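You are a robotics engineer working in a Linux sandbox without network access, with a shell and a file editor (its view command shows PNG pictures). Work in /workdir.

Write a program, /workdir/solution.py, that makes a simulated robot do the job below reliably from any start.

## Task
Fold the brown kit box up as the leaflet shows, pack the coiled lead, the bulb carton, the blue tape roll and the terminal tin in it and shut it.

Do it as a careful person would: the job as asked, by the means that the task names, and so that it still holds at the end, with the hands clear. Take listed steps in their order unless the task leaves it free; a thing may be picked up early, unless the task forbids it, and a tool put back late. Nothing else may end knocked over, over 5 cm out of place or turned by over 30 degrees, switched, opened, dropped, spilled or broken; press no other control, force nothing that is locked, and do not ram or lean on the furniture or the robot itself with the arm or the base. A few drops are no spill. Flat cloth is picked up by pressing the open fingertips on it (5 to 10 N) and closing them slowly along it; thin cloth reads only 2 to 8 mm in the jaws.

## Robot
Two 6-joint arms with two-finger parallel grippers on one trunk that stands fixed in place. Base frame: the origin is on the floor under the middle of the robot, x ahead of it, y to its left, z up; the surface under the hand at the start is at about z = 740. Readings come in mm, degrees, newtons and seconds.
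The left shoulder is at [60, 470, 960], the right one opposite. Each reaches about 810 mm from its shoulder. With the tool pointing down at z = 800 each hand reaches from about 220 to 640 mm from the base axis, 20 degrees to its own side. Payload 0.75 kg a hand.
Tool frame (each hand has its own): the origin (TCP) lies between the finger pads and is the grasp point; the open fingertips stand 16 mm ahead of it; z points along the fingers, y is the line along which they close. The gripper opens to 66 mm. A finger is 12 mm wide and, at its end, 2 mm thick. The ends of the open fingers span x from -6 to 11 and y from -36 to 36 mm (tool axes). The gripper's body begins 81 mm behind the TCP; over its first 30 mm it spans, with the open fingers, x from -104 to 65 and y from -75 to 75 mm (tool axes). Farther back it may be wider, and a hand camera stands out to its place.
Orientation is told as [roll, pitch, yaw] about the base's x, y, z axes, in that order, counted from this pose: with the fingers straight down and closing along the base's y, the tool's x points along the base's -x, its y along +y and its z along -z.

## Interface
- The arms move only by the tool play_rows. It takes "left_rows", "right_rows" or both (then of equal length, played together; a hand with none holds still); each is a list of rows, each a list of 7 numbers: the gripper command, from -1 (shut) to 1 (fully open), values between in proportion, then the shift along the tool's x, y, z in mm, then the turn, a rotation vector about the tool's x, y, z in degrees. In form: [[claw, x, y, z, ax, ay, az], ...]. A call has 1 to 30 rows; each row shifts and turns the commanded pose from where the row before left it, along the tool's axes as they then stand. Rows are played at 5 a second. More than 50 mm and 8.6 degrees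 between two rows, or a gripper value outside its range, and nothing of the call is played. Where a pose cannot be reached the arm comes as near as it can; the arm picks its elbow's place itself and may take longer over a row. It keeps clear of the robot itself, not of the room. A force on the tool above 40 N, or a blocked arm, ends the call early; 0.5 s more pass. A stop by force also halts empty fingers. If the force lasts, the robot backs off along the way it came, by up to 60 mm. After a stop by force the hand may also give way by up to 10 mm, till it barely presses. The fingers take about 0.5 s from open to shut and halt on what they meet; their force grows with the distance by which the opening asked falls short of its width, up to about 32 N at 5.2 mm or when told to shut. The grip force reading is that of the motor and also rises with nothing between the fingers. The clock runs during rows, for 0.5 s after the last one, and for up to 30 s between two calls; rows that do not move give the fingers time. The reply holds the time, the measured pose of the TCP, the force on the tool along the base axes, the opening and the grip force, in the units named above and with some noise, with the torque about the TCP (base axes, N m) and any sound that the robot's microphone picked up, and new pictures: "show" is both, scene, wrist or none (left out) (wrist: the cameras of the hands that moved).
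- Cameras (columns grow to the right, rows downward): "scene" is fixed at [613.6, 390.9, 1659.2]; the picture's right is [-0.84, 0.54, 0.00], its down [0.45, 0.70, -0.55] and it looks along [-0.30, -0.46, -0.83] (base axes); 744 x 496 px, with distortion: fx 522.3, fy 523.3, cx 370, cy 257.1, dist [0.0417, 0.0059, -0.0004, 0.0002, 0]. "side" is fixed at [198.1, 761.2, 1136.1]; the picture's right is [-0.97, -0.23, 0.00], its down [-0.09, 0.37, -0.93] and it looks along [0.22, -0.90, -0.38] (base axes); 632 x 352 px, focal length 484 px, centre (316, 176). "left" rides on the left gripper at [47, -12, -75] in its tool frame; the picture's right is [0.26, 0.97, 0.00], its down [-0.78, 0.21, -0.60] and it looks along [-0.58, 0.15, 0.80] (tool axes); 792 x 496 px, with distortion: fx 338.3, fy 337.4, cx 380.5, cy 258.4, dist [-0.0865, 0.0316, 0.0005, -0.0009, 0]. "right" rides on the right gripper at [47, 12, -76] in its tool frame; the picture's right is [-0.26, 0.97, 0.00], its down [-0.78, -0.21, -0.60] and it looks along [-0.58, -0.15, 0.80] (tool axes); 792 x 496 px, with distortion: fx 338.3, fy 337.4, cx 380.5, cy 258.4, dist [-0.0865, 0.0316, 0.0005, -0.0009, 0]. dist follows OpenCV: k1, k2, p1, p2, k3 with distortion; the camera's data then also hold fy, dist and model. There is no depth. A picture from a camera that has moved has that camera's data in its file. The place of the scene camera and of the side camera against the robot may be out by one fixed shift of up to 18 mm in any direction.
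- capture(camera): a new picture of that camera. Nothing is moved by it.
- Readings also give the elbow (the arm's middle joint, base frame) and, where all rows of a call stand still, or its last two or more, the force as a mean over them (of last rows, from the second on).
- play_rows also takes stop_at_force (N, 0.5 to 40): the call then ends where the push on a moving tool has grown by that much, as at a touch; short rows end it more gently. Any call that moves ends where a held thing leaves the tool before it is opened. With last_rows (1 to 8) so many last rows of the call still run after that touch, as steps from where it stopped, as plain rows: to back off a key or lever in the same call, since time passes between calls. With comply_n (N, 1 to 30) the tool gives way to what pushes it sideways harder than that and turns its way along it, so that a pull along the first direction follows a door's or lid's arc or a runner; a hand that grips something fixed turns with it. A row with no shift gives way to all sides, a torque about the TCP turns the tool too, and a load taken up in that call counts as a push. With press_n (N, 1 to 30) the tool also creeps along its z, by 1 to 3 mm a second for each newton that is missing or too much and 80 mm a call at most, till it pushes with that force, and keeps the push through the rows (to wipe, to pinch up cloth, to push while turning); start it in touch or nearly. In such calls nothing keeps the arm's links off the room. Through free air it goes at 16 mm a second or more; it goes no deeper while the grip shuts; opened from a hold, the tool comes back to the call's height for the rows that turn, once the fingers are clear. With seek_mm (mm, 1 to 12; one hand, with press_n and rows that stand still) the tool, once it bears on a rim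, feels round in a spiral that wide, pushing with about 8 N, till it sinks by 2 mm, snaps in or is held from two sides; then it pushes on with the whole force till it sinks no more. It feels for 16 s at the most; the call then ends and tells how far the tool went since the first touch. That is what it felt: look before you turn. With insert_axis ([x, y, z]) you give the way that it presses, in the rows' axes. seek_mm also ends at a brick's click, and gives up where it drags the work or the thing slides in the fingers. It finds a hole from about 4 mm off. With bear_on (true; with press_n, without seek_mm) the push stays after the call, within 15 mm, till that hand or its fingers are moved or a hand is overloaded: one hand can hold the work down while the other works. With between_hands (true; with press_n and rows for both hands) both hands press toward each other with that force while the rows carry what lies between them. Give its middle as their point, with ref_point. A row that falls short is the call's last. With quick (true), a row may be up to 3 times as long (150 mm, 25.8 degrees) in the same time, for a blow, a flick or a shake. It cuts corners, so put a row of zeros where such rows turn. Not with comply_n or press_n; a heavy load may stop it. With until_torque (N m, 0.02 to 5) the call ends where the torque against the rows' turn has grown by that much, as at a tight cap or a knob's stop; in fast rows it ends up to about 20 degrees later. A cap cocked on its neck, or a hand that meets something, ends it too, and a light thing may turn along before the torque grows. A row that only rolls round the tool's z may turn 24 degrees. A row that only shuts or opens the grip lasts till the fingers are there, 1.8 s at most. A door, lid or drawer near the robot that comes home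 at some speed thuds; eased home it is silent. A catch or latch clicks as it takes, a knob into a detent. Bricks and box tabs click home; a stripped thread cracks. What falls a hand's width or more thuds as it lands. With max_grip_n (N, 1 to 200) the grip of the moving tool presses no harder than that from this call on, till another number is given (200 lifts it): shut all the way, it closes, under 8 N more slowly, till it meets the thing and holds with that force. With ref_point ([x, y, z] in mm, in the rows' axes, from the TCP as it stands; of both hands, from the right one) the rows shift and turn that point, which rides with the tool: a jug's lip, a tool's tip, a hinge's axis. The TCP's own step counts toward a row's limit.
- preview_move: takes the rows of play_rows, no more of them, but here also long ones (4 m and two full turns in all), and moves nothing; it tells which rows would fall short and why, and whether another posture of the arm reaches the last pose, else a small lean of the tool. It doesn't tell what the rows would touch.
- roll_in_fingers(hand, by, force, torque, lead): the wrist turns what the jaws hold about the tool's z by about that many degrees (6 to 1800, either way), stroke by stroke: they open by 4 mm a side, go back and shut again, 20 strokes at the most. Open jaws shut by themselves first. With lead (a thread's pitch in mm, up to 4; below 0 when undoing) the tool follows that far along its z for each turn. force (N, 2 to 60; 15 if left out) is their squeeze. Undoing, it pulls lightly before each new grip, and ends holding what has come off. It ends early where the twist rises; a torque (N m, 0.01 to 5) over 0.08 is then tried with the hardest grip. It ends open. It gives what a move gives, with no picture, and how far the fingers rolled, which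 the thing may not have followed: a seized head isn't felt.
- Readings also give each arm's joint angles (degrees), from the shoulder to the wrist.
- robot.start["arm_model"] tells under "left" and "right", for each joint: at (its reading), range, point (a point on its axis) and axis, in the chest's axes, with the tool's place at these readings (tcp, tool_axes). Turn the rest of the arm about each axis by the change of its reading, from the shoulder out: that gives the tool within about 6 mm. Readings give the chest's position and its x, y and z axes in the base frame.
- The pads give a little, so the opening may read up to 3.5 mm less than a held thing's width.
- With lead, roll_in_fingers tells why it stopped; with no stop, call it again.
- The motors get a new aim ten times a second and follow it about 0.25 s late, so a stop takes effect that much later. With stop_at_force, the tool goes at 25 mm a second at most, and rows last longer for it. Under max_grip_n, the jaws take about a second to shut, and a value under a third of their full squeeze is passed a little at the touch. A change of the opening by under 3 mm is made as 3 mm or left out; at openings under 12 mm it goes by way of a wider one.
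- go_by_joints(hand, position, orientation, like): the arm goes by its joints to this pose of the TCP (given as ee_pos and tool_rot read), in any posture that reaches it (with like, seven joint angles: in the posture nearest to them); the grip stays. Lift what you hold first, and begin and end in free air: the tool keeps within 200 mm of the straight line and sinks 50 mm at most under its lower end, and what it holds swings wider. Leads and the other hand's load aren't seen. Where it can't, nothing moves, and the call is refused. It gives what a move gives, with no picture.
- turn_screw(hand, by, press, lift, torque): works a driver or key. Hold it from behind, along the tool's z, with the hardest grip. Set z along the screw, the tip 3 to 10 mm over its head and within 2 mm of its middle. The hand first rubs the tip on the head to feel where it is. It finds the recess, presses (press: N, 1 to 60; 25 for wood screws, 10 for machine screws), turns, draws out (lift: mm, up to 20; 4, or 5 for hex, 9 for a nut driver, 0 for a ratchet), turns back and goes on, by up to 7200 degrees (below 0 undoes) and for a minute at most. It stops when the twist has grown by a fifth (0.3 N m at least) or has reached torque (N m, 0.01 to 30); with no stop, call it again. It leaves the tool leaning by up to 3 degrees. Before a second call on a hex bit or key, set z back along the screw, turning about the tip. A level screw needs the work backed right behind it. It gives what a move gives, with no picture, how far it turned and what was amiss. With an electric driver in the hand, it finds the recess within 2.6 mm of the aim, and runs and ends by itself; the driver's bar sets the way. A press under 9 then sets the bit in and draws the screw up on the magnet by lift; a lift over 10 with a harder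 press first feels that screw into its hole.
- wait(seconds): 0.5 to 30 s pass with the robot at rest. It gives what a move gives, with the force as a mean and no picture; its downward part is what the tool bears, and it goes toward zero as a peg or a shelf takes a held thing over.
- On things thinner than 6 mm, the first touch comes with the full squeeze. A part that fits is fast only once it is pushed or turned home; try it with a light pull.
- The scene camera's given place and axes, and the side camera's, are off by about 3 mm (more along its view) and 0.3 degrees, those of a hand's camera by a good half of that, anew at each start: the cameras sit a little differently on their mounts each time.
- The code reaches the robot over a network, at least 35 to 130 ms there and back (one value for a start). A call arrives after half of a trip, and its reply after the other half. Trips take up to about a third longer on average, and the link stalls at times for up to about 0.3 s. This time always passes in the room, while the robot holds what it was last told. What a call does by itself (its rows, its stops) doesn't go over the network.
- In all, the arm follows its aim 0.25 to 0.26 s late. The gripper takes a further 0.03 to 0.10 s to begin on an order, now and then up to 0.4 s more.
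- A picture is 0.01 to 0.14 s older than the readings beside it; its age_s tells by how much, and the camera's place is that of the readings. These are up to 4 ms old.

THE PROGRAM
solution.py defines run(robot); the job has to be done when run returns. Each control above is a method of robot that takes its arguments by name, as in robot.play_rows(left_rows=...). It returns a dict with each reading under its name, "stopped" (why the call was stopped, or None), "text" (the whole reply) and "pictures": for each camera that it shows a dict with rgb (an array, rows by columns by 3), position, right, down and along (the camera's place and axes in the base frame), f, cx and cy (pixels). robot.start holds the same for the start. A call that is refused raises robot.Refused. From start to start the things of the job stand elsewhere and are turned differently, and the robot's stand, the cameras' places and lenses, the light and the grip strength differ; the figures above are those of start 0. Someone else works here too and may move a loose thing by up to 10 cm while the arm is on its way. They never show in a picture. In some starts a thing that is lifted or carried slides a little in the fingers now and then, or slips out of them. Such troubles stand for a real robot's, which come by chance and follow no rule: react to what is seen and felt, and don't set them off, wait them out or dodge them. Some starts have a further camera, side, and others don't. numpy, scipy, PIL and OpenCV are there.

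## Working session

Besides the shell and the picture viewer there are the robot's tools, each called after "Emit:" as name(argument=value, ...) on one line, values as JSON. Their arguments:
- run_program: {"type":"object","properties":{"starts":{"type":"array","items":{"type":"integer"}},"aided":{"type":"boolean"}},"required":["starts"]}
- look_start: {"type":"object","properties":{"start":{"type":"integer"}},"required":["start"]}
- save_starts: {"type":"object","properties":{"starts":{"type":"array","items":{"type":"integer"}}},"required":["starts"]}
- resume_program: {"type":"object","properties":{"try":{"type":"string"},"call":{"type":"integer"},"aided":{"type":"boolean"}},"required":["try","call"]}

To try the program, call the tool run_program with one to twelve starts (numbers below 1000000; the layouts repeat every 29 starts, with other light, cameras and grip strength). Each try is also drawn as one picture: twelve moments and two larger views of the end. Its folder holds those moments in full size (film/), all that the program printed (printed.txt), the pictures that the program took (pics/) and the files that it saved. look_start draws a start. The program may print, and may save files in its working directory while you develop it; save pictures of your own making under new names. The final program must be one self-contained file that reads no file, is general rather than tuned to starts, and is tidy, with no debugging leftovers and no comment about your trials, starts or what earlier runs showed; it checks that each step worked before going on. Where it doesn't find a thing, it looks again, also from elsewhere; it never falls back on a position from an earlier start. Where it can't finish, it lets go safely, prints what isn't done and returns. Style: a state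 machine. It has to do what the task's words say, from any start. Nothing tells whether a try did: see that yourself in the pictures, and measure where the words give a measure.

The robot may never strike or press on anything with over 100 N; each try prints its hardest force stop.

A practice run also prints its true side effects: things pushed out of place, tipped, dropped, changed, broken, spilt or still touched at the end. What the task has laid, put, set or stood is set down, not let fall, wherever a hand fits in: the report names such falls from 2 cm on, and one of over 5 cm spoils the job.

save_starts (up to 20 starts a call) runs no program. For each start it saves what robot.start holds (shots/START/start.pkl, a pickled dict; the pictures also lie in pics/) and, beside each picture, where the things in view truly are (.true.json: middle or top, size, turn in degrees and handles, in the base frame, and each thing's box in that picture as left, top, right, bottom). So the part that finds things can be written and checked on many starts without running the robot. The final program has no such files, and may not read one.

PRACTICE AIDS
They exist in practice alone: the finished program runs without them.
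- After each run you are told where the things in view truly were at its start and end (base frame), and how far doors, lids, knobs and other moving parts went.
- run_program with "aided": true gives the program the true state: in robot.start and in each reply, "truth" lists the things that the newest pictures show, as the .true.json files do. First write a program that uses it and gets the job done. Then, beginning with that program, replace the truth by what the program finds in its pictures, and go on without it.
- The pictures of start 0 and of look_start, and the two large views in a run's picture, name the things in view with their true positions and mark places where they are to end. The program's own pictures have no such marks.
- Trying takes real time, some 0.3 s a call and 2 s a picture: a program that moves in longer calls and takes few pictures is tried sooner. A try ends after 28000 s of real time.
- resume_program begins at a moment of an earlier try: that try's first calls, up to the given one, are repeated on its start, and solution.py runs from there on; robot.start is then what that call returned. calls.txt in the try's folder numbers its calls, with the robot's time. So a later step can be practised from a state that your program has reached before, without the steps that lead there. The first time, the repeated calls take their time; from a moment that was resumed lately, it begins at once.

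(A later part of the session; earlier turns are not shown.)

```bash
cd /workdir; cat src/u_job.py
```

```text
# ---------------------------------------------------------------- the job

F, B = HANDS  # the left hand works at the box's front, the right one at its lid
FAR, NEAR = -1, 1
BODY_X = 212  # at the table's height the fingers keep this far from the robot's middle
CAUGHT = 30  # how far a pinch bends the panel that it takes
# Where the hands pass low beyond the box's ends.
HAND_LANES = np.array([(x, y, TABLE_Z) for y, x0, x1 in ((335, 335, 385), (270, 335, 530), (-410, 400, 450))
                       for x in np.linspace(x0, x1, 5)])
SIDES, WINGS = ([(panel, s) for s in (FAR, NEAR)] for panel in ("side", "wing"))


def place(x, y):
    return pose([x, y, TABLE_Z], rz(180))


def tilted(side, angle, pivot=86):
    """The motion that rolls the box so that this side comes off the table."""
    return pose([-side * pivot, 0, 0], ry(-side * angle)) @ pose([side * pivot, 0, 0])


def check(condition, complaint):
    if not condition:
        raise Trouble(complaint)


class Bench:
    """What is known of the table, the box and the things, and the moves that all steps share."""

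    def __init__(self, robot):
        self.rig = Rig(robot)
        self.arm, self.faults = self.rig.arm, (Trouble, robot.Refused, np.linalg.LinAlgError)
        self.box, self.angles, self.edge, self.items, self.spots = None, {}, None, {}, None
        self.handle = None  # the front hand's pose in the box's frame while it holds the box
        self.load = None  # the hand that carries a thing, the thing's name, and the hand's pose for setting it down
        self.views = []  # the first pictures, kept till the table is surveyed
        self.unsure = ()  # the creases that the present step is working
        self.middle = 0  # the place along the box that the back hand looks at
        self.attempt = 0

    # ------------------------------------------------------------ moves

    def way_to(self, hand, T, height):
        start = raised(self.arm[hand].aim, height)
        return [start] + swing(hand, start, raised(T, height)) + [T]

    def go(self, hand, T, gap, height=110):
        """Up, across and down to T."""
        way = self.way_to(hand, T, height)
        self.rig.move({hand: way}, gaps={hand: [self.arm[hand].gap] + [gap] * (len(way) - 1)})

    def shift(self, hand, *v, speed=25.0):
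        self.rig.move({hand: shifted(self.arm[hand].aim, *v)}, speed)

    def lookout(self, hand, height=200):
        """A pose on the hand's own side from which it sees the box."""
        s = SIGN[hand]
        x, y, _ = apply(self.box, [30, self.middle if hand == B else 0, 0])
        return within_reach(hand, aimed([x, y - s * (height - 45), TABLE_Z + height], 78 * s, 90))

    def park(self, hand):
        self.go(hand, aimed([330, -400 * SIGN[hand], TABLE_Z + 240], 0, 90), OPEN)

    def hold(self, hand, point, heading, dip=60, roll=0, force=10, above=15):
        """Presses on a point of the box with two fingertips."""
        T = self.box @ aimed([*point, CARD][:3], heading, dip, roll)
        self.go(hand, shifted(T, 0, 0, above), 0)
        self.rig.settle(hand, within=1.5)
        self.rig.move({hand: T}, 6)
        self.rig.bear(hand, force)

    def let_up(self, hand):
        self.rig.bear(hand, 0)
        self.shift(hand, 0, 0, 20, speed=8)

    def pinch(self, hand, least=0.6, most=3.5):
        check(least < self.rig.grip(hand, 0, 4) < most, "a pinch missed the card")

    def let_go(self, hand, gap=OPEN, back=45):
        self.rig.grip(hand, gap)
        self.handle = None if hand == F else self.handle
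        self.rig.move({hand: self.arm[hand].aim @ pose([0, 0, -back])}, 12)

    def release_all(self):
        """Sets down what is carried and takes both hands off the work."""
        load, self.load, self.handle = self.load, None, None
        if load:
            hand, name, T = load
            self.rig.wait(1)
            if self.arm[hand].width > 20:
                self.go(hand, shifted(T, 0, 0, 8), 0, 73)
                self.rig.move({hand: T}, 3)
            self.items[name] = pose([*self.arm[hand].at[:2, 3], TABLE_Z], self.items[name][:3, :3])
        for hand in (B, F):
            arm = self.arm[hand]
            if arm.push.any():
                self.rig.bear(hand, 0)
            arm.trim[:] = 0
            self.rig.grip(hand, min(OPEN, arm.width + 14), max_grip_n=200)
            if arm.aim[2, 3] < TABLE_Z + 170:
                back = arm.aim @ pose([0, 0, -70])
                self.rig.move({hand: back if inverse(hand, back)[1] > 1 else shifted(arm.aim, 0, 0, 45)}, 10)

    def recover(self):
        self.release_all()
        if self.edge is not None:
            self.look(*self.unsure)

    # ------------------------------------------------------------ looking

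    def views_from(self, poses):
        for hand, T in poses:
            self.go(hand, T, OPEN)
            if self.arm[hand].width < OPEN - 3:
                self.rig.grip(hand, OPEN)
            yield self.rig.picture(hand)

    def look(self, *unsure, hands=HANDS):
        """Finds the box and its creases anew with the free hands, searching for the unsure creases' angles."""
        hands = hands if self.handle is None else [B]
        for height, searches in ((200, [(26, 6)]), (280, [(156, 36), (91, 12)]), (330, [(221, 66), (91, 12)])):
            views = list(self.views_from([(h, self.lookout(h, height)) for h in hands]))
            box, angles = self.box, dict(self.angles)
            for shift, twist in searches + [(0, 0)]:
                box = search_box(views, box, angles, shift, twist)
                for name in unsure:
                    angles = search_angles(views, box, angles, name)
                box, angles, agreeing = track_box(views, box, angles)
            if agreeing > 75 and disagreement(views, box, angles) < 0.06:
                self.box = box
                self.angles.update({name: angles[name] for name in (*unsure, *(LID_STATES[0] if "lid" in unsure else ()))})
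                if self.handle is not None:
                    self.handle = inv(box) @ self.arm[F].aim
                return
        raise Trouble("the box isn't to be seen")

    def scan_poses(self, hand, wide):
        places = [(320, 250), (320, 450)] + wide * [(470, 560), (520, 350), (520, 170), (330, 60)]
        return [(hand, within_reach(hand, aimed([x, -y * SIGN[hand], TABLE_Z + 260], 0, 97))) for x, y in places]

    def hunt(self, name):
        """Searches the whole table for a thing."""
        for hand in HANDS:
            self.park(OTHER[hand])
            for view in self.views_from(self.scan_poses(hand, True)):
                item = best_sighting([view], ITEMS[name])
                if item is not None:
                    self.items[name] = item
                    return
        raise Trouble(f"the {name} isn't to be seen")

    # ------------------------------------------------------------ moving things

    def hand_for(self, name):
        return F if self.items[name][1, 3] > 0 else B

    def carry_item(self, name, destinations, height):
        """Takes a thing to the first of the hand poses that destinations gives for a grasp, and sets it down there."""
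        kind, hand, planned = ITEMS[name], self.hand_for(name), None
        rim = apply(self.box, placed(RIM, self.angles))
        obstacles = np.vstack([rim[rim[:, 2] > TABLE_Z + 5]]
                              + [apply(T, item_corners(ITEMS[other])) for other, T in self.items.items() if other != name])
        for _ in range(5):
            item = self.items[name]
            if planned is None or norm((item - planned)[:2, 3]) > 12 or abs(wrap(yaw_of(item) - yaw_of(planned))) > 20:
                plan = next(((T, width, goal) for T, width, cost in item_grasps(self.arm[hand], item, kind)
                             if not in_the_way(T, min(OPEN, width + 32), obstacles)
                             for goal in destinations(hand, item, T, cost)
                             if self.arm[hand].reaches(goal, raised(goal, height + 7), spare=4)), None)
                check(plan, f"the {name} can't be reached")
                planned, (grasp, width, goal) = item, plan
                grasp = inv(item) @ grasp
            self.go(hand, item @ grasp @ pose([0, 0, -50]), OPEN, 95)
            self.rig.settle(hand, within=2)
            seen = best_sighting([self.rig.picture(hand)], kind, item)
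            if seen is None:
                self.shift(hand, 0, 0, 130)
                seen = best_sighting([self.rig.picture(hand)], kind)
            if seen is None:
                self.hunt(name)
                raise Trouble(f"the {name} has been moved")
            twist = 0 if kind.length == kind.width else wrap(2 * (yaw_of(seen) - yaw_of(item))) / 2
            self.items[name] = pose(seen[:3, 3], rz(yaw_of(item) + twist))
            if norm((seen - item)[:2, 3]) < 6 and abs(twist) < 8:
                break
        grasp = self.items[name] @ grasp
        self.rig.move({hand: grasp @ pose([0, 0, -kind.band[1] - 2])}, 10, gaps={hand: min(OPEN, width + 32)})
        self.rig.settle(hand, within=1)
        self.rig.move({hand: grasp}, 5)
        if self.arm[hand].miss[2] > 3:
            self.rig.settle(hand, within=3, tries=2)
        check(self.arm[hand].miss[2] < 6, f"the hand came down on the {name}")
        check(width - 6 < self.rig.grip(hand, 0, 8, max_grip_n=14) < 63, f"the hand missed the {name}")
        self.load = hand, name, grasp
        self.go(hand, raised(goal, height + 7), 0, height + 7)
        self.load = hand, name, goal
        self.rig.settle(hand, within=2)
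        self.rig.move({hand: shifted(goal, 0, 0, 7)}, 10)
        self.rig.settle(hand, within=1.5, tries=2)
        self.rig.move({hand: goal}, 3)
        check(self.arm[hand].width > width - 8, f"the {name} slipped")
        self.load, self.items[name] = None, goal @ inv(grasp) @ self.items[name]
        self.rig.grip(hand, min(OPEN, self.arm[hand].width + 8), max_grip_n=200)
        self.rig.move({hand: raised(goal @ pose([0, 0, -65]), 70)}, 10)
        self.rig.grip(hand, OPEN)
        seen = best_sighting([self.rig.picture(hand)], kind, self.items[name])
        check(seen is not None, f"the {name} isn't where it was set down")
        self.items[name] = seen

    def set_aside(self, name, keep_free):
        """Moves a thing to the nearest bare spot that is clear of these points and easy to reach."""
        def destinations(hand, item, grasp, _):
            others = np.array([T[:3, 3] for other, T in self.items.items() if other != name])
            spots = self.spots[(distance_to(self.spots, keep_free) > 68) & (distance_to(self.spots, others) > 88)
                               & (abs(norm((self.spots - shoulder(hand))[:, :2], axis=1) - 420) < 130)]
            for spot in sorted(spots, key=lambda p: norm(p - item[:3, 3])):
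                yield pose(spot, rz(heading_from(hand, spot) - heading_from(hand, item[:3, 3]))) @ pose(-item[:3, 3]) @ grasp
        self.carry_item(name, destinations, 40)

    def handy(self, name):
        grasps = item_grasps(self.arm[self.hand_for(name)], self.items[name], ITEMS[name])
        return next(grasps, (0, 0, np.inf))[2] <= 10

    # ------------------------------------------------------------ moving the box

    def at_edge(self, distance, y):
        """A place for the box by the table's edge; the farther off that is, the more toward the back hand."""
        return self.edge @ pose([distance, y - max(0, self.edge[0, 3] - 250), 0], rz(180))

    def drag(self, goal):
        """Slides the flat blank with both hands pressed on it."""
        boxes = [blend(self.box, goal, s) for s in np.linspace(0, 1, 5)]
        ways = {h: [pointing(h, apply(box, [0, 10 + 160 * SIGN[h], CARD])) for box in boxes] for h in HANDS}
        for h in HANDS:
            self.go(h, shifted(ways[h][0], 0, 0, 12), 0)
        self.rig.settle(*HANDS, within=2)
        self.rig.move({h: ways[h][0] for h in HANDS}, 4)
        travel = {h: norm((way[-1] - way[0])[:3, 3]) + 1 for h, way in ways.items()}
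        for h in HANDS:  # the hand that is the pivot mustn't hold the other one back
            self.rig.bear(h, 2.5 + 6.5 * travel[h] / max(travel.values()))
        self.rig.move({h: ways[h][1:] for h in HANDS}, 7, 2)
        for h in HANDS:
            self.rig.bear(h, 0)
        self.rig.move({h: shifted(self.arm[h].aim, 0, 0, 30) for h in HANDS}, 8)
        self.box = goal

    def slide_box(self, goal):
        for _ in range(7):
            self.look()
            off = inv(goal) @ self.box
            if abs(off[0, 3]) < 7 and abs(off[1, 3]) < 15 and abs(yaw_of(off)) < 2.5:
                return
            self.drag(blend(self.box, goal, min(1.2, 40 / (abs(yaw_of(off)) + 1))))
        raise Trouble("the flat box doesn't follow the hands")

    def take_box(self):
        """Pinches the box at its front, by the finished wall or else by the raised inner wall."""
        if self.angles.get("front", 0) > 80:
            handle = aimed([0, -82.85, 20], 90, 90, -90)
            self.go(F, self.box @ shifted(handle, 0, 0, 45), 28)
            self.rig.settle(F, within=2)
            self.rig.move({F: self.box @ handle}, 10)
            self.rig.settle(F)
            self.pinch(F, 5, 10)
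        else:
            handle = folded("inner", {"top": 48}) @ aimed(panel_point("inner", 0, 25, CARD / 2), 85, 0, -90)
            self.go(F, self.box @ shifted(handle, 0, -32, 0), 58)
            self.rig.settle(F, within=2)
            self.rig.move({F: self.box @ handle}, 8)
            self.rig.settle(F, within=2)
            self.pinch(F)
            self.angles["top"] = 48
        self.handle = handle

    def carry_box(self, goal):
        if self.handle is None:
            if "front" not in self.angles and abs(yaw_of(inv(goal) @ self.box)) > 15:
                self.slide_box(place(385, 0))
            self.take_box()
        for _ in range(3):
            self.rig.move({F: goal @ self.handle}, 8, 2)
            self.box = goal
            self.look()
            if norm((self.box - goal)[:2, 3]) < 7 and abs(wrap(yaw_of(self.box) - yaw_of(goal))) < 3:
                return
        raise Trouble("the box doesn't follow the hand")

    def leave_box(self, goal, *unsure):
        """Sees to it that the box stands about there with the hands off it."""
        if norm((self.box - goal)[:2, 3]) > 25 or abs(wrap(yaw_of(self.box) - yaw_of(goal))) > 6:
            self.carry_box(goal)
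        if self.handle is not None:
            self.let_go(F, 36, 60)
            self.look(*unsure)

    # ------------------------------------------------------------ working creases

    def catch(self, hand, name, grasp, box, gap, reach, drop):
        """Pinches a flat panel of the tilted box, coming in from beside it."""
        T = box @ folded(name, {name: CAUGHT}) @ grasp
        inside = shifted(T, 0, 0, -drop)
        self.go(hand, shifted(inside, *(box[:3, :2] @ PANELS[name][2] * reach)), gap, 130)
        self.rig.settle(hand, within=2)
< truncated lines 306-417 >
...t up."""
        if self.angles.get(name, 0) > 35:
            return
        self.middle, tilt = 0 if name in SIDES else 150, 17 + 3 * self.attempt
        side, self.unsure = FAR if name == "flap" else name[1], [name]
        self.carry_box(station)
        self.rig.move({F: self.box @ tilted(side, tilt) @ self.handle}, 5, 2)
        grasp = aimed(panel_point(name, along, depth_of(name) - 27, CARD / 2), heading, 0, -90 * side)
        self.catch(B, name, grasp, self.box @ tilted(side, tilt), OPEN, 30, 8)
        steps = np.linspace(0, 1, 5)[1:]
        boxes = [self.box @ tilted(side, tilt * (1 - s)) for s in steps]
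        self.rig.move({F: [box @ self.handle for box in boxes],
                       B: [box @ folded(name, {name: CAUGHT + 35 * s}) @ grasp for box, s in zip(boxes, steps)]}, 5)
        self.crank(B, name, grasp, CAUGHT + 35, peak, 0.7 * peak)
        self.let_go(B)
        self.angles[name] = 0.55 * peak - 8
        self.look()

    def stand_up(self, names, station, worker, along, held):
        """Overfolds two raised panels while the other hand holds the box down."""
        s, self.unsure = SIGN[worker], names
        self.leave_box(station, *names)
        self.hold(OTHER[worker], (0, held), 90 * s, 58)
        for name in names:
            if self.angles[name] < 84:
                self.overfold(worker, name, along, -90 * s, 152 + 4 * self.attempt)
        self.let_up(OTHER[worker])
        self.look(*names)
        check(min(self.angles[name] for name in names) > 80, "a wall doesn't stay up")

    def flatten_front(self):
        """Presses the inner wall down again, out of the ears' way."""
        way = [self.box @ aimed(apply(folded("top", {"top": a}), [0, -172, 4]), 90, 90 - a / 3) for a in (70, 50, 30, 10, -8)]
        self.go(F, way[0], 0, 90)
        self.rig.move({F: way[1:]}, 6)
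        self.rig.bear(F, 4)
        self.rig.wait(4)
        self.let_up(F)
        self.angles["top"] = 17

    def fold_ears(self, hand):
        t, ears = int(SIGN[hand]), [("ear", s, int(SIGN[hand])) for s in (FAR, NEAR)]
        peak, seconds, rest = (140, 5, 81) if hand == F else (150, 25, 88)  # back ears that stand out would wedge the back wall
        self.leave_box(place(385, 0))
        self.hold(OTHER[hand], (0, -50 * t), 90 * t)
        if hand == F and self.angles["top"] > 25:
            self.flatten_front()
        for name in ears:
            if self.angles[name] > 60:
                continue
            grasp = hand_pose([name[1] * 114, t * 122, CARD / 2], [-name[1], 0.1 * t, 0], camera=[0, t, 0])
            way = [self.box @ folded(name, {PANELS[name][0]: 88, name: a}) @ grasp for a in np.linspace(self.angles[name], peak, 44)]
            way = way[:38] + list(takewhile(self.arm[hand].reaches, way[38:]))
            self.go(hand, way[0], OPEN, 90)
            self.rig.settle(hand, within=2)
            self.pinch(hand)
            way = [shifted(T, 0, 0, 3) for T in way]  # the ear's lower edge has to pass over the flat wall
            self.rig.move({hand: way})
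            self.rig.wait(seconds)
            self.rig.move({hand: way[-2:-12:-1]})
            check(self.arm[hand].width > 0.6, "an ear slipped")
            self.rig.grip(hand, 36)
            self.rig.move({hand: raised(self.arm[hand].aim, 90)})
            self.angles[name] = rest
        self.let_up(OTHER[hand])
        self.look()

    def raise_front(self):
        raised_before = self.angles.get("front", 0) > 25
        if not raised_before:
            self.leave_box(place(385, 0))
        self.hold(B, (0, 26), -95, 66, 180)
        self.unsure = "front", "top", "inner"
        if raised_before:
            return
        self.take_box()
        grasp = inv(folded("inner", {"top": 48})) @ self.handle

        def way(angles):
            return [self.box @ folded("inner", {"front": a, "top": b}) @ grasp for a, b in angles]
        self.rig.move({F: way((a, 48 - 0.3 * a) for a in range(7, 85, 7))}, 8)
        self.rig.wait(3)
        self.rig.move({F: way((a, 60 - 0.45 * a) for a in range(77, 44, -7))}, 8)
        self.let_go(F)
        self.angles.update(front=42, top=35)

    def roll_in(self):
        """With one finger behind the front wall, the other sweeps the inner wall over and down."""
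        def key(front, inner, dip):
            foot, inward = vec(-85.7, CARD / 2), vec(sind(front), cosd(front))
            upper = foot + 55 * vec(-cosd(front), sind(front)) + 42 * vec(sind(inner), cosd(inner)) + 2 * vec(-cosd(inner), sind(inner))
            return *upper, ((upper - foot) @ inward + 1) / cosd(front - dip), dip

        def stroke(*keys):
            way = [self.box @ aimed([-15, y - gap / 2 * sind(dip), z - gap / 2 * cosd(dip)], 90, dip, -90) for y, z, gap, dip in keys]
            self.rig.move({F: way}, 5, 4, {F: [gap for _, _, gap, _ in keys]})
        self.raise_front()
        self.go(F, self.box @ aimed([-15, -168, 44], 90, 40, -90), 14)
        stroke((-160, 50, 14, 40), (-120, 64, 22, 36), key(85, 45, 30))
        self.arm[F].push = -4 * UP
        for keys in ([key(88, 70, 38), key(88, 95, 48)], [key(88, 120, 60)], [key(88, 140, 72)], [key(89, 160, 84)]):
            stroke(*keys)
        self.rig.move({F: self.box @ aimed([-15, -76, 11], 90, 93, -90)}, 3, 3)
        self.close_wall()
        self.angles.update({"front": 90, "top": 86, "inner": 93, **{name: 90 for name in SIDES}})
        self.angles.update({("ear", s, -1): 90 for s in (FAR, NEAR)})

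    def close_wall(self):
        """Pinches the doubled wall and rocks it, which works the inner wall's tabs toward their slots."""
        self.rig.grip(F, 0, 6)
        self.arm[F].push = 0 * UP
        for _ in range(6):
            for dip in (80, 96):
                self.rig.move({F: self.box @ aimed([-15, -86 + self.arm[F].width / 2, 14], 90, dip, -90)}, spin=3)
            if self.arm[F].width < 9:
                break
        check(5 < self.arm[F].width < 9, "the inner wall doesn't close up")
        self.rig.grip(F, 30)
        self.shift(F, 0, 0, 65)

    def wipe_wall(self, x):
        """Strokes down the doubled wall with a light grip, which draws the inner wall down close to the outer one."""
        T = self.box @ aimed([x, -82.5, 26], 90, 90, -90)
        self.go(F, shifted(T, 0, 0, 45), 28)
        self.rig.settle(F, within=2)
        self.rig.move({F: T}, 10)
        self.rig.settle(F)
        self.rig.grip(F, 0, 10, max_grip_n=8)
        self.rig.bear(F, 22)
        self.rig.bear(F, 0)
        self.rig.grip(F, 28, max_grip_n=200)
        self.shift(F, 0, 0, 50)

    def press_wall(self, x, y, force):
        self.hold(F, (x, y, 55), 90, 90, -90, force, 8)
        self.let_up(F)

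    def latch(self):
        """Presses the wall's top till the tabs click into their slots."""
        for x in (-15, -45, 45):
            if self.rig.clicks < 2:
                self.press_wall(x, -81.5, 13 + 2 * self.attempt)
            if self.rig.clicks < 2:
                self.wipe_wall(x)
        if self.arm[B].push.any():
            self.let_up(B)
        self.look()
        check(self.rig.clicks >= 2, "the tabs haven't clicked home")

    def pack(self, name):
        def destinations(_, item, grasp, cost):
            for side in (1, -1) if cost < 25 else ():
                slot = self.box @ pose([*ITEMS[name].slot, CARD], rz(90 + 90 * side - atand(grasp[1, 1], grasp[0, 1])))
                yield slot @ pose(-item[:3, 3]) @ grasp
        self.middle = 60
        self.leave_box(place(378, 0))
        self.park(OTHER[self.hand_for(name)])
        if not self.handy(name):
            self.set_aside(name, apply(self.box, placed(FACES, self.angles)))
        self.carry_item(name, destinations, 66)
        check((abs((inv(self.box) @ self.items[name])[:2, 3]) < 50).all(), f"the {name} isn't in the box")

    def hold_by_tin(self):
        self.hold(F, (*(inv(self.box) @ self.items["terminal tin"])[:2, 3], 22.5), 90, 60, 180, 12)

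    def lift_lid(self):
        """The front hand holds the box down; the other one lifts the lid by its flap, so that the back wall's crease gives."""
        self.middle = 150
        self.leave_box(place(378, 0))
        self.look("flap")
        self.unsure = ["lid"]
        if self.angles.get("back", 0) > 10:
            return
        self.hold_by_tin()
        grasp = aimed(panel_point("flap", 0, 19, CARD / 2), -90, 0, 90)

        def way(angles):
            return [self.box @ folded("flap", {"back": b, "flap": f}) @ grasp for b, f in angles]
        T, = way([(0, self.angles["flap"] + 3)])
        self.go(B, T @ pose([0, 0, -40]), 28)
        self.rig.settle(B, within=2)
        self.rig.move({B: T}, 8)
        self.pinch(B)
        arc = way((back, min(60, 76 - back / 3)) for back in range(4, 69, 4))
        self.rig.move({B: arc}, 9)
        self.rig.wait(5)
        self.rig.move({B: arc[-2:8:-1]}, 9)
        self.let_go(B)
        self.angles.update(back=16, lid=11)

    def push_lid(self):
        """The back hand gets under the lid and pushes first the back wall up, then the lid over, while the other stays the box."""
        def behind_lid(back, lid, along, dip):
            return self.box @ aimed(apply(folded("lid", {"back": back, "lid": lid}), [0, along, -2]), -90, dip, 90)
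        lid = np.clip(self.angles["lid"], 20, 58)
        if self.angles["back"] + self.angles["lid"] > 60:
            self.back_up(F, 25)
        elif not self.arm[F].push.any():
            self.hold_by_tin()
        way = [behind_lid(back, 0, along, dip) for back, along, dip in
               ((11, 275, 30), (20, 265, 18), (27, 245, 12), (36, 235, 12), (45, 215, 12), (50, 190, 18), (30, 168, 32), (13, 150, 42),
                (15, 132, 42), (30, 125, 42), (50, 124, 42), (70, 124, 42), (89, 126, 40))]
        self.go(B, shifted(way[0], *(self.box[:3, 1] * 95)), 0, 200)
        self.rig.settle(B, within=3, tries=2)
        self.rig.move({B: way}, 8)
        self.rig.wait(10)
        if self.arm[F].push.any():
            self.rig.move({B: way[-2:-4:-1]}, 8)
            self.let_up(F)
            self.rig.move({F: [self.box @ aimed(p, 90, 60, 180) for p in ([20, -40, 70], [0, -130, 90])]})
            self.back_up(F, 25)
            self.rig.move({B: way[-2:]}, 8)
        self.rig.settle(B, within=2, tries=2)
        self.rig.move({B: [behind_lid(88, lid, along, 30) for along in (145, 190, 245)]}, 10)
        self.rig.move({B: [behind_lid(90, a, 245, 32) for a in np.linspace(lid, 62, 7)]}, 8)
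        self.rig.settle(B, within=2)
        self.rig.move({F: self.box @ shifted(inv(self.box) @ self.arm[F].aim, 0, -40, 20)})
        self.angles.update(back=89, lid=62)

    def back_up(self, hand, height):
        """Sets the shut fingertips against the wall on the hand's own side."""
        s = SIGN[hand]
        T = self.box @ aimed([0, 87.5 * s, height], -90 * s, 40, 90 * s)
        self.go(hand, shifted(T, *(self.box[:3, 1] * 15 * s)), 0, 60)
        self.rig.settle(hand, within=2, tries=2)
        self.rig.move({hand: T}, 4)

    def shut(self):
        """The front hand straddles the lid's edge, bends the flap in and lowers it; the other backs the box."""
        def key(slope, flap, lever=25, off=0):
            angles = {"back": 90, "lid": 90 - slope, "flap": flap}
            upper = apply(folded("lid", angles), [0, 282, -1 - off])
            lower = apply(folded("flap", angles), panel_point("flap", 0, lever, -1 - off))
            return self.box @ aimed((upper + lower) / 2, 90, atand(*(upper - lower)[1:]), -90), norm(upper - lower)

        def stroke(*keys):
            self.rig.move({F: [T for T, _ in keys]}, 4, 4, {F: [gap for _, gap in keys]})
        self.unsure = ["lid"]
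        if self.angles["back"] + self.angles["lid"] < 100:
            self.leave_box(place(378, 0), "lid")
        self.push_lid()
        before = self.box
        self.look(hands=[F])
        check(norm((self.box - before)[:2, 3]) < 20, "the box has slid away")
        self.go(F, *key(28, 58, off=10), 150)
        self.rig.settle(F, within=2)
        stroke(key(28, 58), key(28, 70))
        self.rig.move({B: self.arm[B].aim @ pose([0, 0, -130])})
        self.back_up(B, 45)
        stroke(*[key(28, flap) for flap in range(80, 121, 10)])
        self.rig.settle(F, within=2, tries=2)
        stroke(key(23, 120), key(18, 120), key(14.5, 116))
        check(self.arm[F].miss[2] < 8, "the flap doesn't go in")
        stroke(key(12, 110, 19), key(10, 104, 14))
        stroke(*[(self.box @ aimed([0, -62 - 20 * sind(dip), z - 20 * cosd(dip)], 90, dip, -90), 40)
                 for z, dip in ((74, 66), (63, 76), (55, 84))])
        self.rig.wait(12)
        self.let_go(B, 0)
        self.shift(F, 0, 0, 25, speed=8)
        self.press_wall(0, -82.5, 12)
        self.middle = 60
        self.angles.update(back=88, lid=92, flap=88)
        self.look("lid")
        check(self.angles["lid"] > 80, "the lid doesn't stay shut")


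ATTEMPTS = 5
STEPS = {
    "find the flat box": Job.find_blank,
    "calibrate the arms": Job.calibrate_arms,
    "survey the table": Job.survey_table,
    "make room": Job.make_room,
    "lay the blank over the table's edge": Job.lay_over_edge,
    "get hold of the blank": Job.crease_front,
    "raise the far side": lambda job: job.raise_panel(("side", FAR), job.at_edge(86, -20), 30, -52),
    "raise the near side": lambda job: job.raise_panel(("side", NEAR), place(460, 15), 30, -175),
    "stand the sides up": lambda job: job.stand_up(SIDES, place(380, 0), F, -45, 50),
    "fold the front ears in": lambda job: job.fold_ears(F),
    "fold the back ears in": lambda job: job.fold_ears(B),
    "roll the front wall in": Job.roll_in,
    "latch the front wall": Job.latch,
    "raise the far wing": lambda job: job.raise_panel(("wing", FAR), job.at_edge(90, 80), 225, -45),
    "raise the near wing": lambda job: job.raise_panel(("wing", NEAR), place(460, 120), 225, -175),
    "raise the flap": lambda job: job.raise_panel("flap", place(380, 60), -20, -70, 120),
    "stand the wings up": lambda job: job.stand_up(WINGS, place(380, 60), B, 250, 160),
    **{f"pack the {name}": lambda job, name=name: job.pack(name) for name in ITEMS},
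    "lift the lid": Job.lift_lid,
    "shut the box": Job.shut}


def work(job, state):
    """Runs the state machine: a step leads on to the next, names another, or is tried again after a new look."""
    states = list(STEPS) + ["done"]
    while state != "done" and job.attempt < ATTEMPTS:
        try:
            if job.attempt:
                job.recover()
            state, job.attempt, job.unsure = STEPS[state](job) or states[states.index(state) + 1], 0, ()
        except job.faults as trouble:
            print(f"{state}: {trouble}")
            job.attempt += 1
    if state != "done":
        with suppress(*job.faults):
            job.release_all()
        print("Not done:", "; ".join(states[states.index(state):-1]))


def run(robot):
    work(Job(robot), "find the flat box")
```

```bash
cd /workdir; sed -n 300,420p src/u_job.py
```

```text
    def catch(self, hand, name, grasp, box, gap, reach, drop):
        """Pinches a flat panel of the tilted box, coming in from beside it."""
        T = box @ folded(name, {name: CAUGHT}) @ grasp
        inside = shifted(T, 0, 0, -drop)
        self.go(hand, shifted(inside, *(box[:3, :2] @ PANELS[name][2] * reach)), gap, 130)
        self.rig.settle(hand, within=2)
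        self.rig.move({hand: [inside, T]}, 6)
        self.rig.settle(hand, within=2)
        for _ in range(3):
            excess = self.rig.grip(hand, 0, 4) - CARD
            if excess < 1.5:
                break
            self.rig.grip(hand, 16)  # the fingers reach across the crease
            step = self.box[:3, :2] @ PANELS[name][2] * 1.5 * min(excess, 4)
            self.box = shifted(self.box, *step)
            self.shift(hand, *step)
            self.rig.settle(hand)
        self.pinch(hand)

    def crank(self, hand, name, grasp, *angles):
        """Rolls the pinched panel about its crease, against the table."""
        way = [a for start, end in zip(angles, angles[1:]) for a in np.linspace(start, end, 6)]
        self.rig.move({hand: [self.box @ folded(name, {name: a}) @ grasp for a in way]}, 8)

    def overfold(self, hand, name, along, heading, goal):
        """Presses a raised panel far beyond upright, so that it springs back to upright."""
        def way(start, end):
            return [raised(self.box @ behind(name, a, depth_of(name) - 11, along, aimed([0, 0, 0], heading, 55)[:3, :3]), 9)
                    for a in np.linspace(start, end, 2 + int(abs(end - start) / 8))]
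        forth, back = way(min(self.angles[name], 75) - 14, goal), way(goal, 75)
        self.go(hand, shifted(forth[0], *(self.box[:3, :2] @ PANELS[name][2] * 14)), OPEN)
        self.rig.settle(hand, within=2.5, tries=3)
        self.rig.move({hand: forth}, 8)
        for _ in range(8):
            if pressed_angle(name, inv(self.box) @ self.arm[hand].at) > goal - 4:
                break
            self.rig.settle(hand, tries=1)
        self.rig.wait(10)
        self.arm[hand].trim[:] = 0
        self.rig.move({hand: back + [raised(back[-1], 90)]}, 10)
        self.angles[name] = 90
        self.angles.update({ear: -24 for ear, (parent, *_) in PANELS.items() if parent == name})  # the table has bent them back


class Job(Bench):
    """The steps. Each checks its work and raises Trouble if it has to be done again."""

    def find_blank(self):
        shift = 40 * self.attempt
        poses = [(h, aimed([380, -(290 - shift) * SIGN[h], TABLE_Z + 350 - shift], 80 * SIGN[h], 90)) for h in HANDS]
        self.views = list(self.views_from(poses))
        found = [lock_on(v, search_box([v], pose([430, 0, TABLE_Z]), {}, 260, 180)) for v in self.views]
        rim, self.box = max(found, key=lambda sighting: len(sighting[0][0]))
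        check(len(rim[0]) > 70, "the flat box isn't to be seen")
        if self.box[0, 0] > 0 and not isinstance(self.rig.robot, Mirror):
            self.rig.mirror()
            return "find the flat box"

    def calibrate_arms(self):
        views = list(self.views)
        for hand in HANDS:
            self.park(OTHER[hand])
            views += self.views_from((hand, T) for T in survey_poses(hand, apply(self.box, [0, 40 + 30 * self.attempt, 0])))
        errors, self.box, agreeing = calibrate(views, self.box)
        check(agreeing >= 5 - self.attempt // 2, "the pictures of the flat box don't agree")
        for hand, arm in self.arm.items():
            arm.base, arm.offset, arm.mount = errors[hand]
        for view in views:
            view.pose = view.camera(*errors[view.hand])
        self.views = views

    def survey_table(self):
        for hand in (B, F):
            self.views += self.views_from(self.scan_poses(hand, self.attempt > 0))
        edge = find_table_edge(self.views)
        check(edge is not None, "the table's edge isn't to be seen")
        for name, kind in ITEMS.items():
            self.items[name] = best_sighting(self.views, kind)
            check(self.items[name] is not None, f"the {name} isn't to be seen")
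        spots = bare_spots(self.views)
        self.edge, self.spots, self.views = edge, spots[(spots[:, 0] > edge[0, 3] + 60) & (spots[:, 0] < 610)], []

    def make_room(self):
        """Sets aside what lies where the box will be moved, and what is hard to reach."""
        stations = [self.at_edge(72, 0), self.at_edge(86, -20), place(460, 15)]
        blank = placed(np.vstack([RIM, FACES]), {})
        swept = np.vstack([apply(blend(a, b, s), blank) for a, b in zip([self.box] + stations, stations)
                           for s in (0, 0.3, 0.7, 1)] + [HAND_LANES])
        for name in sorted(ITEMS, key=lambda name: -abs(self.items[name][1, 3])):
            if distance_to(self.items[name][None, :3, 3], swept)[0] < 55 or not self.handy(name):
                self.park(OTHER[self.hand_for(name)])
                self.set_aside(name, swept)

    def lay_over_edge(self):
        self.slide_box(self.at_edge(72, 0))

    def crease_front(self):
        """Seesaws the blank on the table's edge, pinches the lifted front end and bends it at the wall's top."""
        if self.attempt:
            self.lay_over_edge()
        pivot = (inv(self.edge) @ self.box)[0, 3]
        press = self.box @ aimed([pivot + 34, 50, 8], -45, 60, 90)
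        back = max(0, BODY_X + 2 * self.attempt - self.arm[B].reading_at(press)[0, 3])
        press, lever = shifted(press, back, 0, 0), 34 - back
        self.go(B, press, 0)
        self.rig.settle(B)
        self.shift(B, 0, 0, -4 - 0.36 * lever - 2 * self.attempt, speed=2)
        self.rig.settle(B, tries=2)
        check(self.arm[B].miss[2] < 3, "the blank doesn't tip")
        grasp = aimed(panel_point("top", -25, 1, CARD / 2), 85, 0, -90)
        self.catch(F, "top", grasp, self.box @ tilted(FAR, 18, pivot), 54, 62, 0)
        self.rig.move({F: self.box @ folded("top", {"top": 60}) @ grasp, B: shifted(press, 0, 0, 15)}, 4, 3)
        self.go(B, self.lookout(B), OPEN)
        self.crank(F, "top", grasp, 60, 100, 50)
        self.handle, self.angles["top"] = folded("top", {"top": 50}) @ grasp, 50

    def raise_panel(self, name, station, along, heading, peak=100):
        """Tilts the box with the front hand so that the other one can pinch a panel and bend it up."""
        if self.angles.get(name, 0) > 35:
            return
        self.middle, tilt = 0 if name in SIDES else 150, 17 + 3 * self.attempt
```

```bash
cd /workdir; cat src/a_core.py
```

```text
import math
import re
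from collections import namedtuple
from contextlib import suppress
from itertools import takewhile

import cv2
import numpy as np
from scipy.ndimage import map_coordinates
from scipy.spatial import KDTree
from scipy.spatial.transform import Rotation

# ---------------------------------------------------------------- geometry (mm, degrees)

inv = np.linalg.inv
norm = np.linalg.norm
UP = np.array([0.0, 0.0, 1.0])


def vec(*v):
    return np.array(v, float)


def unit(v):
    return np.asarray(v, float) / norm(v)


def cosd(a):
    return math.cos(math.radians(a))


def sind(a):
    return math.sin(math.radians(a))


def atand(y, x):
    return math.degrees(math.atan2(y, x))


def wrap(a):
    return (a + 180.0) % 360.0 - 180.0


def rx(a):
    return np.array([[1, 0, 0], [0, cosd(a), -sind(a)], [0, sind(a), cosd(a)]])


def ry(a):
    return np.array([[cosd(a), 0, sind(a)], [0, 1, 0], [-sind(a), 0, cosd(a)]])


def rz(a):
    return np.array([[cosd(a), -sind(a), 0], [sind(a), cosd(a), 0], [0, 0, 1]])


def turn(v):
    return cv2.Rodrigues(np.radians(np.asarray(v, float)))[0]


def turn_of(R):
    return Rotation.from_matrix(R).as_rotvec(degrees=True)


def pose(p, R=None):
    T = np.eye(4)
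    T[:3, 3] = p
    if R is not None:
        T[:3, :3] = R
    return T


def yaw_of(T):
    return atand(T[1, 0], T[0, 0])


def apply(T, points):
    return np.asarray(points, float) @ T[:3, :3].T + T[:3, 3]


def shifted(T, *v):
    return pose(vec(*v)) @ T


def blend(A, B, s):
    return pose(A[:3, 3] + s * (B[:3, 3] - A[:3, 3]), A[:3, :3] @ turn(s * turn_of(A[:3, :3].T @ B[:3, :3])))


def distance_to(points, others):
    """For each point the level distance to the nearest of the others."""
    return KDTree(others[:, :2]).query(points[:, :2])[0]


def robust_fit(residuals, x, spread, scale, rounds=5):
    """Gauss-Newton with Cauchy weights; spread is the prior's deviation of each unknown from 0."""
    x = np.array(x, float)
    prior = 1.0 / np.asarray(spread, float) ** 2
    for k in range(rounds):
        r = residuals(x)
        J = np.stack([(residuals(x + d) - r) * 1e3 for d in np.eye(len(x)) * 1e-3], 1)
        w = 1.0 / (1.0 + (r / (scale * max(1, 3 - k))) ** 2)
        H = J.T @ (J * w[:, None]) + np.diag(prior)
        x -= np.linalg.solve(H, J.T @ (w * r) + prior * x)
    return x, residuals(x)


# ---------------------------------------------------------------- the arms

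HANDS = ("left", "right")
SIGN = {"left": -1.0, "right": 1.0}
OTHER = {"left": "right", "right": "left"}
JOINT_MIN = vec(-175, -104, 2, -175, -105, -175)
JOINT_MAX = vec(175, 70, 178, 175, 126, 175)
UPPER_ARM, FOREARM, WRIST_TO_TCP = vec(60, 0, 300), 300.0, 199.7
TIP = pose([4, 0, 16])  # the middle between the finger ends; all hand poses below are of this point
OPEN = 66.0


def shoulder(hand):
    return vec(60, -470 * SIGN[hand], 960)


def forward(hand, q):
    s = SIGN[hand]
    base = rz(s * q[0])
    fore = base @ ry(q[1] + q[2])
    R = fore @ rz(s * q[3]) @ ry(q[4]) @ rz(s * q[5])
    wrist = shoulder(hand) + base @ ry(q[1]) @ UPPER_ARM + fore[:, 2] * FOREARM
    return pose(wrist + R[:, 2] * WRIST_TO_TCP, R) @ TIP


def inverse(hand, T):
    """Joint angles for a hand pose, and their margin to the nearest limit."""
    s, upper, lean = SIGN[hand], norm(UPPER_ARM), atand(UPPER_ARM[0], UPPER_ARM[2])
    d = apply(T, -TIP[:3, 3] - UP * WRIST_TO_TCP) - shoulder(hand)
    yaw, reach = atand(d[1], d[0]), norm(d)
    bend = math.degrees(math.acos(np.clip((reach ** 2 - upper ** 2 - FOREARM ** 2) / (2 * upper * FOREARM), -1, 1)))
    lift = atand(norm(d[:2]), d[2]) - atand(FOREARM * sind(bend), upper + FOREARM * cosd(bend)) - lean
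    M = (rz(yaw) @ ry(lift + bend + lean)).T @ T[:3, :3]
    q = vec(s * yaw, lift, bend + lean, s * atand(M[1, 2], M[0, 2]),
            atand(norm(M[:2, 2]), M[2, 2]), s * atand(M[2, 1], -M[2, 0]))
    return q, min((q - JOINT_MIN).min(), (JOINT_MAX - q).min(), (upper + FOREARM - reach) / 2, q[4] - 3)


def read_pose(reply, hand):
    R = Rotation.from_euler("xyz", reply[hand + "_tool_rot"], degrees=True).as_matrix() @ np.diag([-1.0, 1.0, -1.0])
    return pose(reply[hand + "_ee_pos"], R) @ TIP


class Trouble(Exception):
    """A step didn't go as planned."""


class Slip(Trouble):
    """Something has left the fingers."""


class Arm:
    """One arm: its calibration, its aim, and the command that makes up for the joints' friction."""

    STIFFNESS = vec(1.3, 5.5, 4.0, 0.4, 0.9, 0.3)  # N m a degree

    def __init__(self, hand, reply):
        self.hand = hand
        self.base, self.offset, self.mount = np.eye(4), np.zeros(6), np.eye(4)  # errors of the stand, joints and camera
        self.white = np.zeros(3)  # the table's colour in its camera
        self.trim = np.zeros(6)  # what settling has added to the command
        self.slack = np.zeros(6)  # which way each joint last moved, from -1 to 1
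        self.push = np.zeros(3)  # the force that the hand is to exert at its aim, in N
        self.gap = min(OPEN, reply[hand + "_gripper_width"])
        self.note(reply)
        self.restart()

    def note(self, reply):
        self.reading = read_pose(reply, self.hand)
        self.q = inverse(self.hand, self.reading)[0]
        self.width, self.force = reply[self.hand + "_gripper_width"], norm(reply[self.hand + "_contact_force"])

    def restart(self):
        self.sent, self.q_aim = self.reading, self.q.copy()

    def pose_at(self, q):
        return self.base @ forward(self.hand, q + self.offset)

    def reading_at(self, T):
        return forward(self.hand, inverse(self.hand, inv(self.base) @ T)[0] - self.offset)

    @property
    def at(self):
        return self.pose_at(self.q)

    @property
    def aim(self):
        return self.pose_at(self.q_aim)

    @property
    def miss(self):
        return self.at[:3, 3] - self.aim[:3, 3]

    def reaches(self, *poses, spare=1.5):
        return all(margin > spare and q[4] > 14 for q, margin in (inverse(self.hand, inv(self.base) @ T) for T in poses))

    def joints_for(self, aims):
        solved = [inverse(self.hand, inv(self.base) @ T) for T in aims]
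        way = np.array([self.q_aim] + [q - self.offset for q, _ in solved])
        if min(margin for _, margin in solved) < 0.3 or abs(np.diff(way, axis=0)).max() > 90:
            raise Trouble(f"a hand can't get to {np.round(aims[-1][:3, 3])}")
        return way[1:]

    def friction_and_sag(self, q):
        """In degrees for each joint; at the shoulder both grow with the hand's lever."""
        lever = norm((apply(forward(self.hand, q), [0, 0, -110]) - shoulder(self.hand))[:2]) / 1000
        return vec(0.1, 1.85 * lever, 0.42, 0.2, 0.27, 0.1), vec(0, 1.9 * lever - 0.43, 0.03, 0, 0.1, 0)

    def correct(self):
        """Shifts the command by what each joint is short, taking up its play first."""
        short = np.clip(self.q_aim - self.q, -1.5, 1.5)
        short[abs(short) < vec(0.04, 0.05, 0.06, 0.12, 0.12, 0.3)] = 0
        friction = self.friction_and_sag(self.q_aim)[0]
        step = short + np.sign(short) * friction * (short * self.slack < 0) * abs(self.slack)
        slack = np.clip(self.slack + step / friction, -1, 1)
        self.trim += step - friction * (slack - self.slack)
        self.slack = slack

    def row(self, q, gap):
        self.slack = np.clip(self.slack + (q - self.q_aim) / 0.15, -1, 1)
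        self.trim *= math.exp(-abs(q - self.q_aim).max() / 60)
        friction, sag = self.friction_and_sag(q)
        lead = friction * self.slack - sag + self.trim
        if self.push.any():
            levers = np.array([forward(self.hand, q + d)[:3, 3] for d in np.eye(6) * 0.01]) - forward(self.hand, q)[:3, 3]
            lead += levers @ self.push * 5.73 / self.STIFFNESS
        goal = forward(self.hand, np.clip(q + lead, JOINT_MIN + 0.2, JOINT_MAX - 0.2))
        step = TIP @ inv(self.sent) @ goal @ inv(TIP)
        step = blend(np.eye(4), step, 1 / max(1, norm(step[:3, 3]) / 49, norm(turn_of(step[:3, :3])) / 8.4))
        self.sent, self.q_aim, self.gap = self.sent @ inv(TIP) @ step @ TIP, q, gap
        return [2 * gap / OPEN - 1, *step[:3, 3].tolist(), *turn_of(step[:3, :3]).tolist()]


class Mirror:
    """The robot as seen in a mirror, left and right exchanged."""

    def __init__(self, robot):
        self.robot = robot

    @staticmethod
    def reflect(reply):
        signs = {"_ee_pos": vec(1, -1, 1), "_tool_rot": vec(-1, 1, -1), "_contact_force": vec(1, -1, 1), "_gripper_width": 1.0}
        return {**reply, **{h + key: reply[OTHER[h] + key] * sign for h in HANDS for key, sign in signs.items()}}

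    def play_rows(self, **arguments):
        rows = {OTHER[h] + "_rows": (arguments.pop(h + "_rows") * vec(1, 1, -1, 1, -1, 1, -1)).tolist()
                for h in HANDS if h + "_rows" in arguments}
        return self.reflect(self.robot.play_rows(**rows, **arguments))

    def wait(self, seconds):
        return self.reflect(self.robot.wait(seconds=seconds))

    def capture(self, camera):
        shot = dict(self.robot.capture(camera=OTHER[camera])["pictures"][OTHER[camera]])
        shot.update({key: shot[key] * vec(1, -1, 1) for key in ("position", "down", "along")},
                    right=shot["right"] * vec(-1, 1, -1), rgb=shot["rgb"][:, ::-1], cx=shot["rgb"].shape[1] - 1 - shot["cx"],
                    dist=shot.get("dist", np.zeros(5)) * vec(1, 1, 1, -1, 1))
        return {"pictures": {camera: shot}}


class Rig:
    """Both arms, moved by true hand poses."""

    def __init__(self, robot):
        self.robot, self.clicks = robot, 0
        self.arm = {h: Arm(h, robot.start) for h in HANDS}

    def mirror(self):
        """From here on each arm plays the other one's part."""
        self.robot, flip = Mirror(self.robot), np.diag([1.0, -1.0, 1.0, 1.0])
        for arm in list(self.arm.values()):
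            arm.hand, arm.sent, arm.reading = OTHER[arm.hand], flip @ arm.sent @ flip, flip @ arm.reading @ flip
            self.arm[arm.hand] = arm

    def note(self, reply):
        self.clicks += sum(line.count("click") for line in reply["text"].splitlines() if line.startswith("heard"))
        for arm in self.arm.values():
            arm.note(reply)

    def wait(self, seconds):
        self.note(self.robot.wait(seconds=seconds))

    def send(self, rows, **options):
        reply = self.robot.play_rows(**{h + "_rows": r for h, r in rows.items()}, **options)
        self.note(reply)
        if reply["stopped"] or "out of reach" in reply["text"]:
            for h in HANDS if reply["stopped"] else rows:
                self.arm[h].restart()
            why = reply["stopped"] or "a hand fell short"
            raise (Slip if "left the tool" in why else Trouble)(why)

    def move(self, ways, speed=25.0, spin=6.0, gaps=None):
        """Moves each hand through its poses, in step if they are equally many; speed and spin are per row.
        gaps gives a hand its opening at once or, as a list, at each pose."""
        ways = {h: [self.arm[h].aim] + (w if isinstance(w, list) else [w]) for h, w in ways.items()}
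        legs = max(len(w) for w in ways.values()) - 1
        ways = {h: w + w[-1:] * (legs + 1 - len(w)) for h, w in ways.items()}
        counts = [max(1, math.ceil(max(max(norm(w[k + 1][:3, 3] - w[k][:3, 3]) / speed,
                                           norm(turn_of(w[k][:3, :3].T @ w[k + 1][:3, :3])) / spin)
                                       for w in ways.values()) - 1e-6)) for k in range(legs)]
        steps, plans = [(k, (i + 1) / n) for k, n in enumerate(counts) for i in range(n)], {}
        for h, w in ways.items():
            gap = (gaps or {}).get(h, self.arm[h].gap)
            keys = [self.arm[h].gap] + gap if isinstance(gap, list) else [gap] * (legs + 1)
            plans[h] = list(zip(self.arm[h].joints_for([blend(w[k], w[k + 1], s) for k, s in steps]),
                                [float(keys[k] + s * (keys[k + 1] - keys[k])) for k, s in steps]))
        self.follow(plans)

    def follow(self, plans, slips=3):
        """Plays each hand's joint angles and openings. Card that slides out from between open fingers is no reason to stop."""
        while any(plans.values()):
            try:
                self.send({h: [self.arm[h].row(*step) for step in plan[:30]] for h, plan in plans.items()})
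                plans = {h: plan[30:] for h, plan in plans.items()}
            except Slip as slip:
                plans = {h: plan[int(re.search(r"\d+", str(slip))[0]) - 1:] for h, plan in plans.items()}
                if not slips or any(plan[0][1] == 0 for plan in plans.values()):
                    raise
                idle = {h: [(arm.q_aim, arm.gap)] * max(map(len, plans.values())) for h, arm in self.arm.items()}
                plans, slips = {**idle, **plans}, slips - 1

    def bear(self, hand, force):
        """Has the hand press down with this force where it stands, building it up or easing it gently."""
        arm, rows = self.arm[hand], []
        for arm.push in np.linspace(arm.push, -UP * force, 2 + int(abs(force + arm.push[2]) / 3))[1:]:
            rows.append(arm.row(arm.q_aim, arm.gap))
        self.send({hand: rows})

    def grip(self, hand, gap, rows=3, **options):
        self.arm[hand].gap = gap
        self.send({hand: [[2 * gap / OPEN - 1] + [0.0] * 6] * rows}, **options)
        return self.arm[hand].width

    def settle(self, *hands, within=1.2, tries=6):
        """Corrects the command till the hands stand at their aims or bear on something."""
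        for _ in range(tries):
            off = [self.arm[h] for h in hands if norm(self.arm[h].miss) > within and self.arm[h].force < 22]
            if not off:
                break
            for arm in off:
                arm.correct()
            self.send({arm.hand: [arm.row(arm.q_aim, arm.gap)] for arm in off})

    def picture(self, hand):
        return View(self.robot.capture(camera=hand)["pictures"][hand], self.arm[hand])
```

```bash
cd /workdir; (time CLEAR=0 python3 work/dry.py 5) 2>&1 | tail -20
```

```text
start 5
END 379 1115s  lead [ 140.  -228.6] carton [-108.  -287.9] roll [-187.9 -178.3] tin [ 77.3 442.4]

real	0m1.605s
user	0m1.751s
sys	0m0.048s
```

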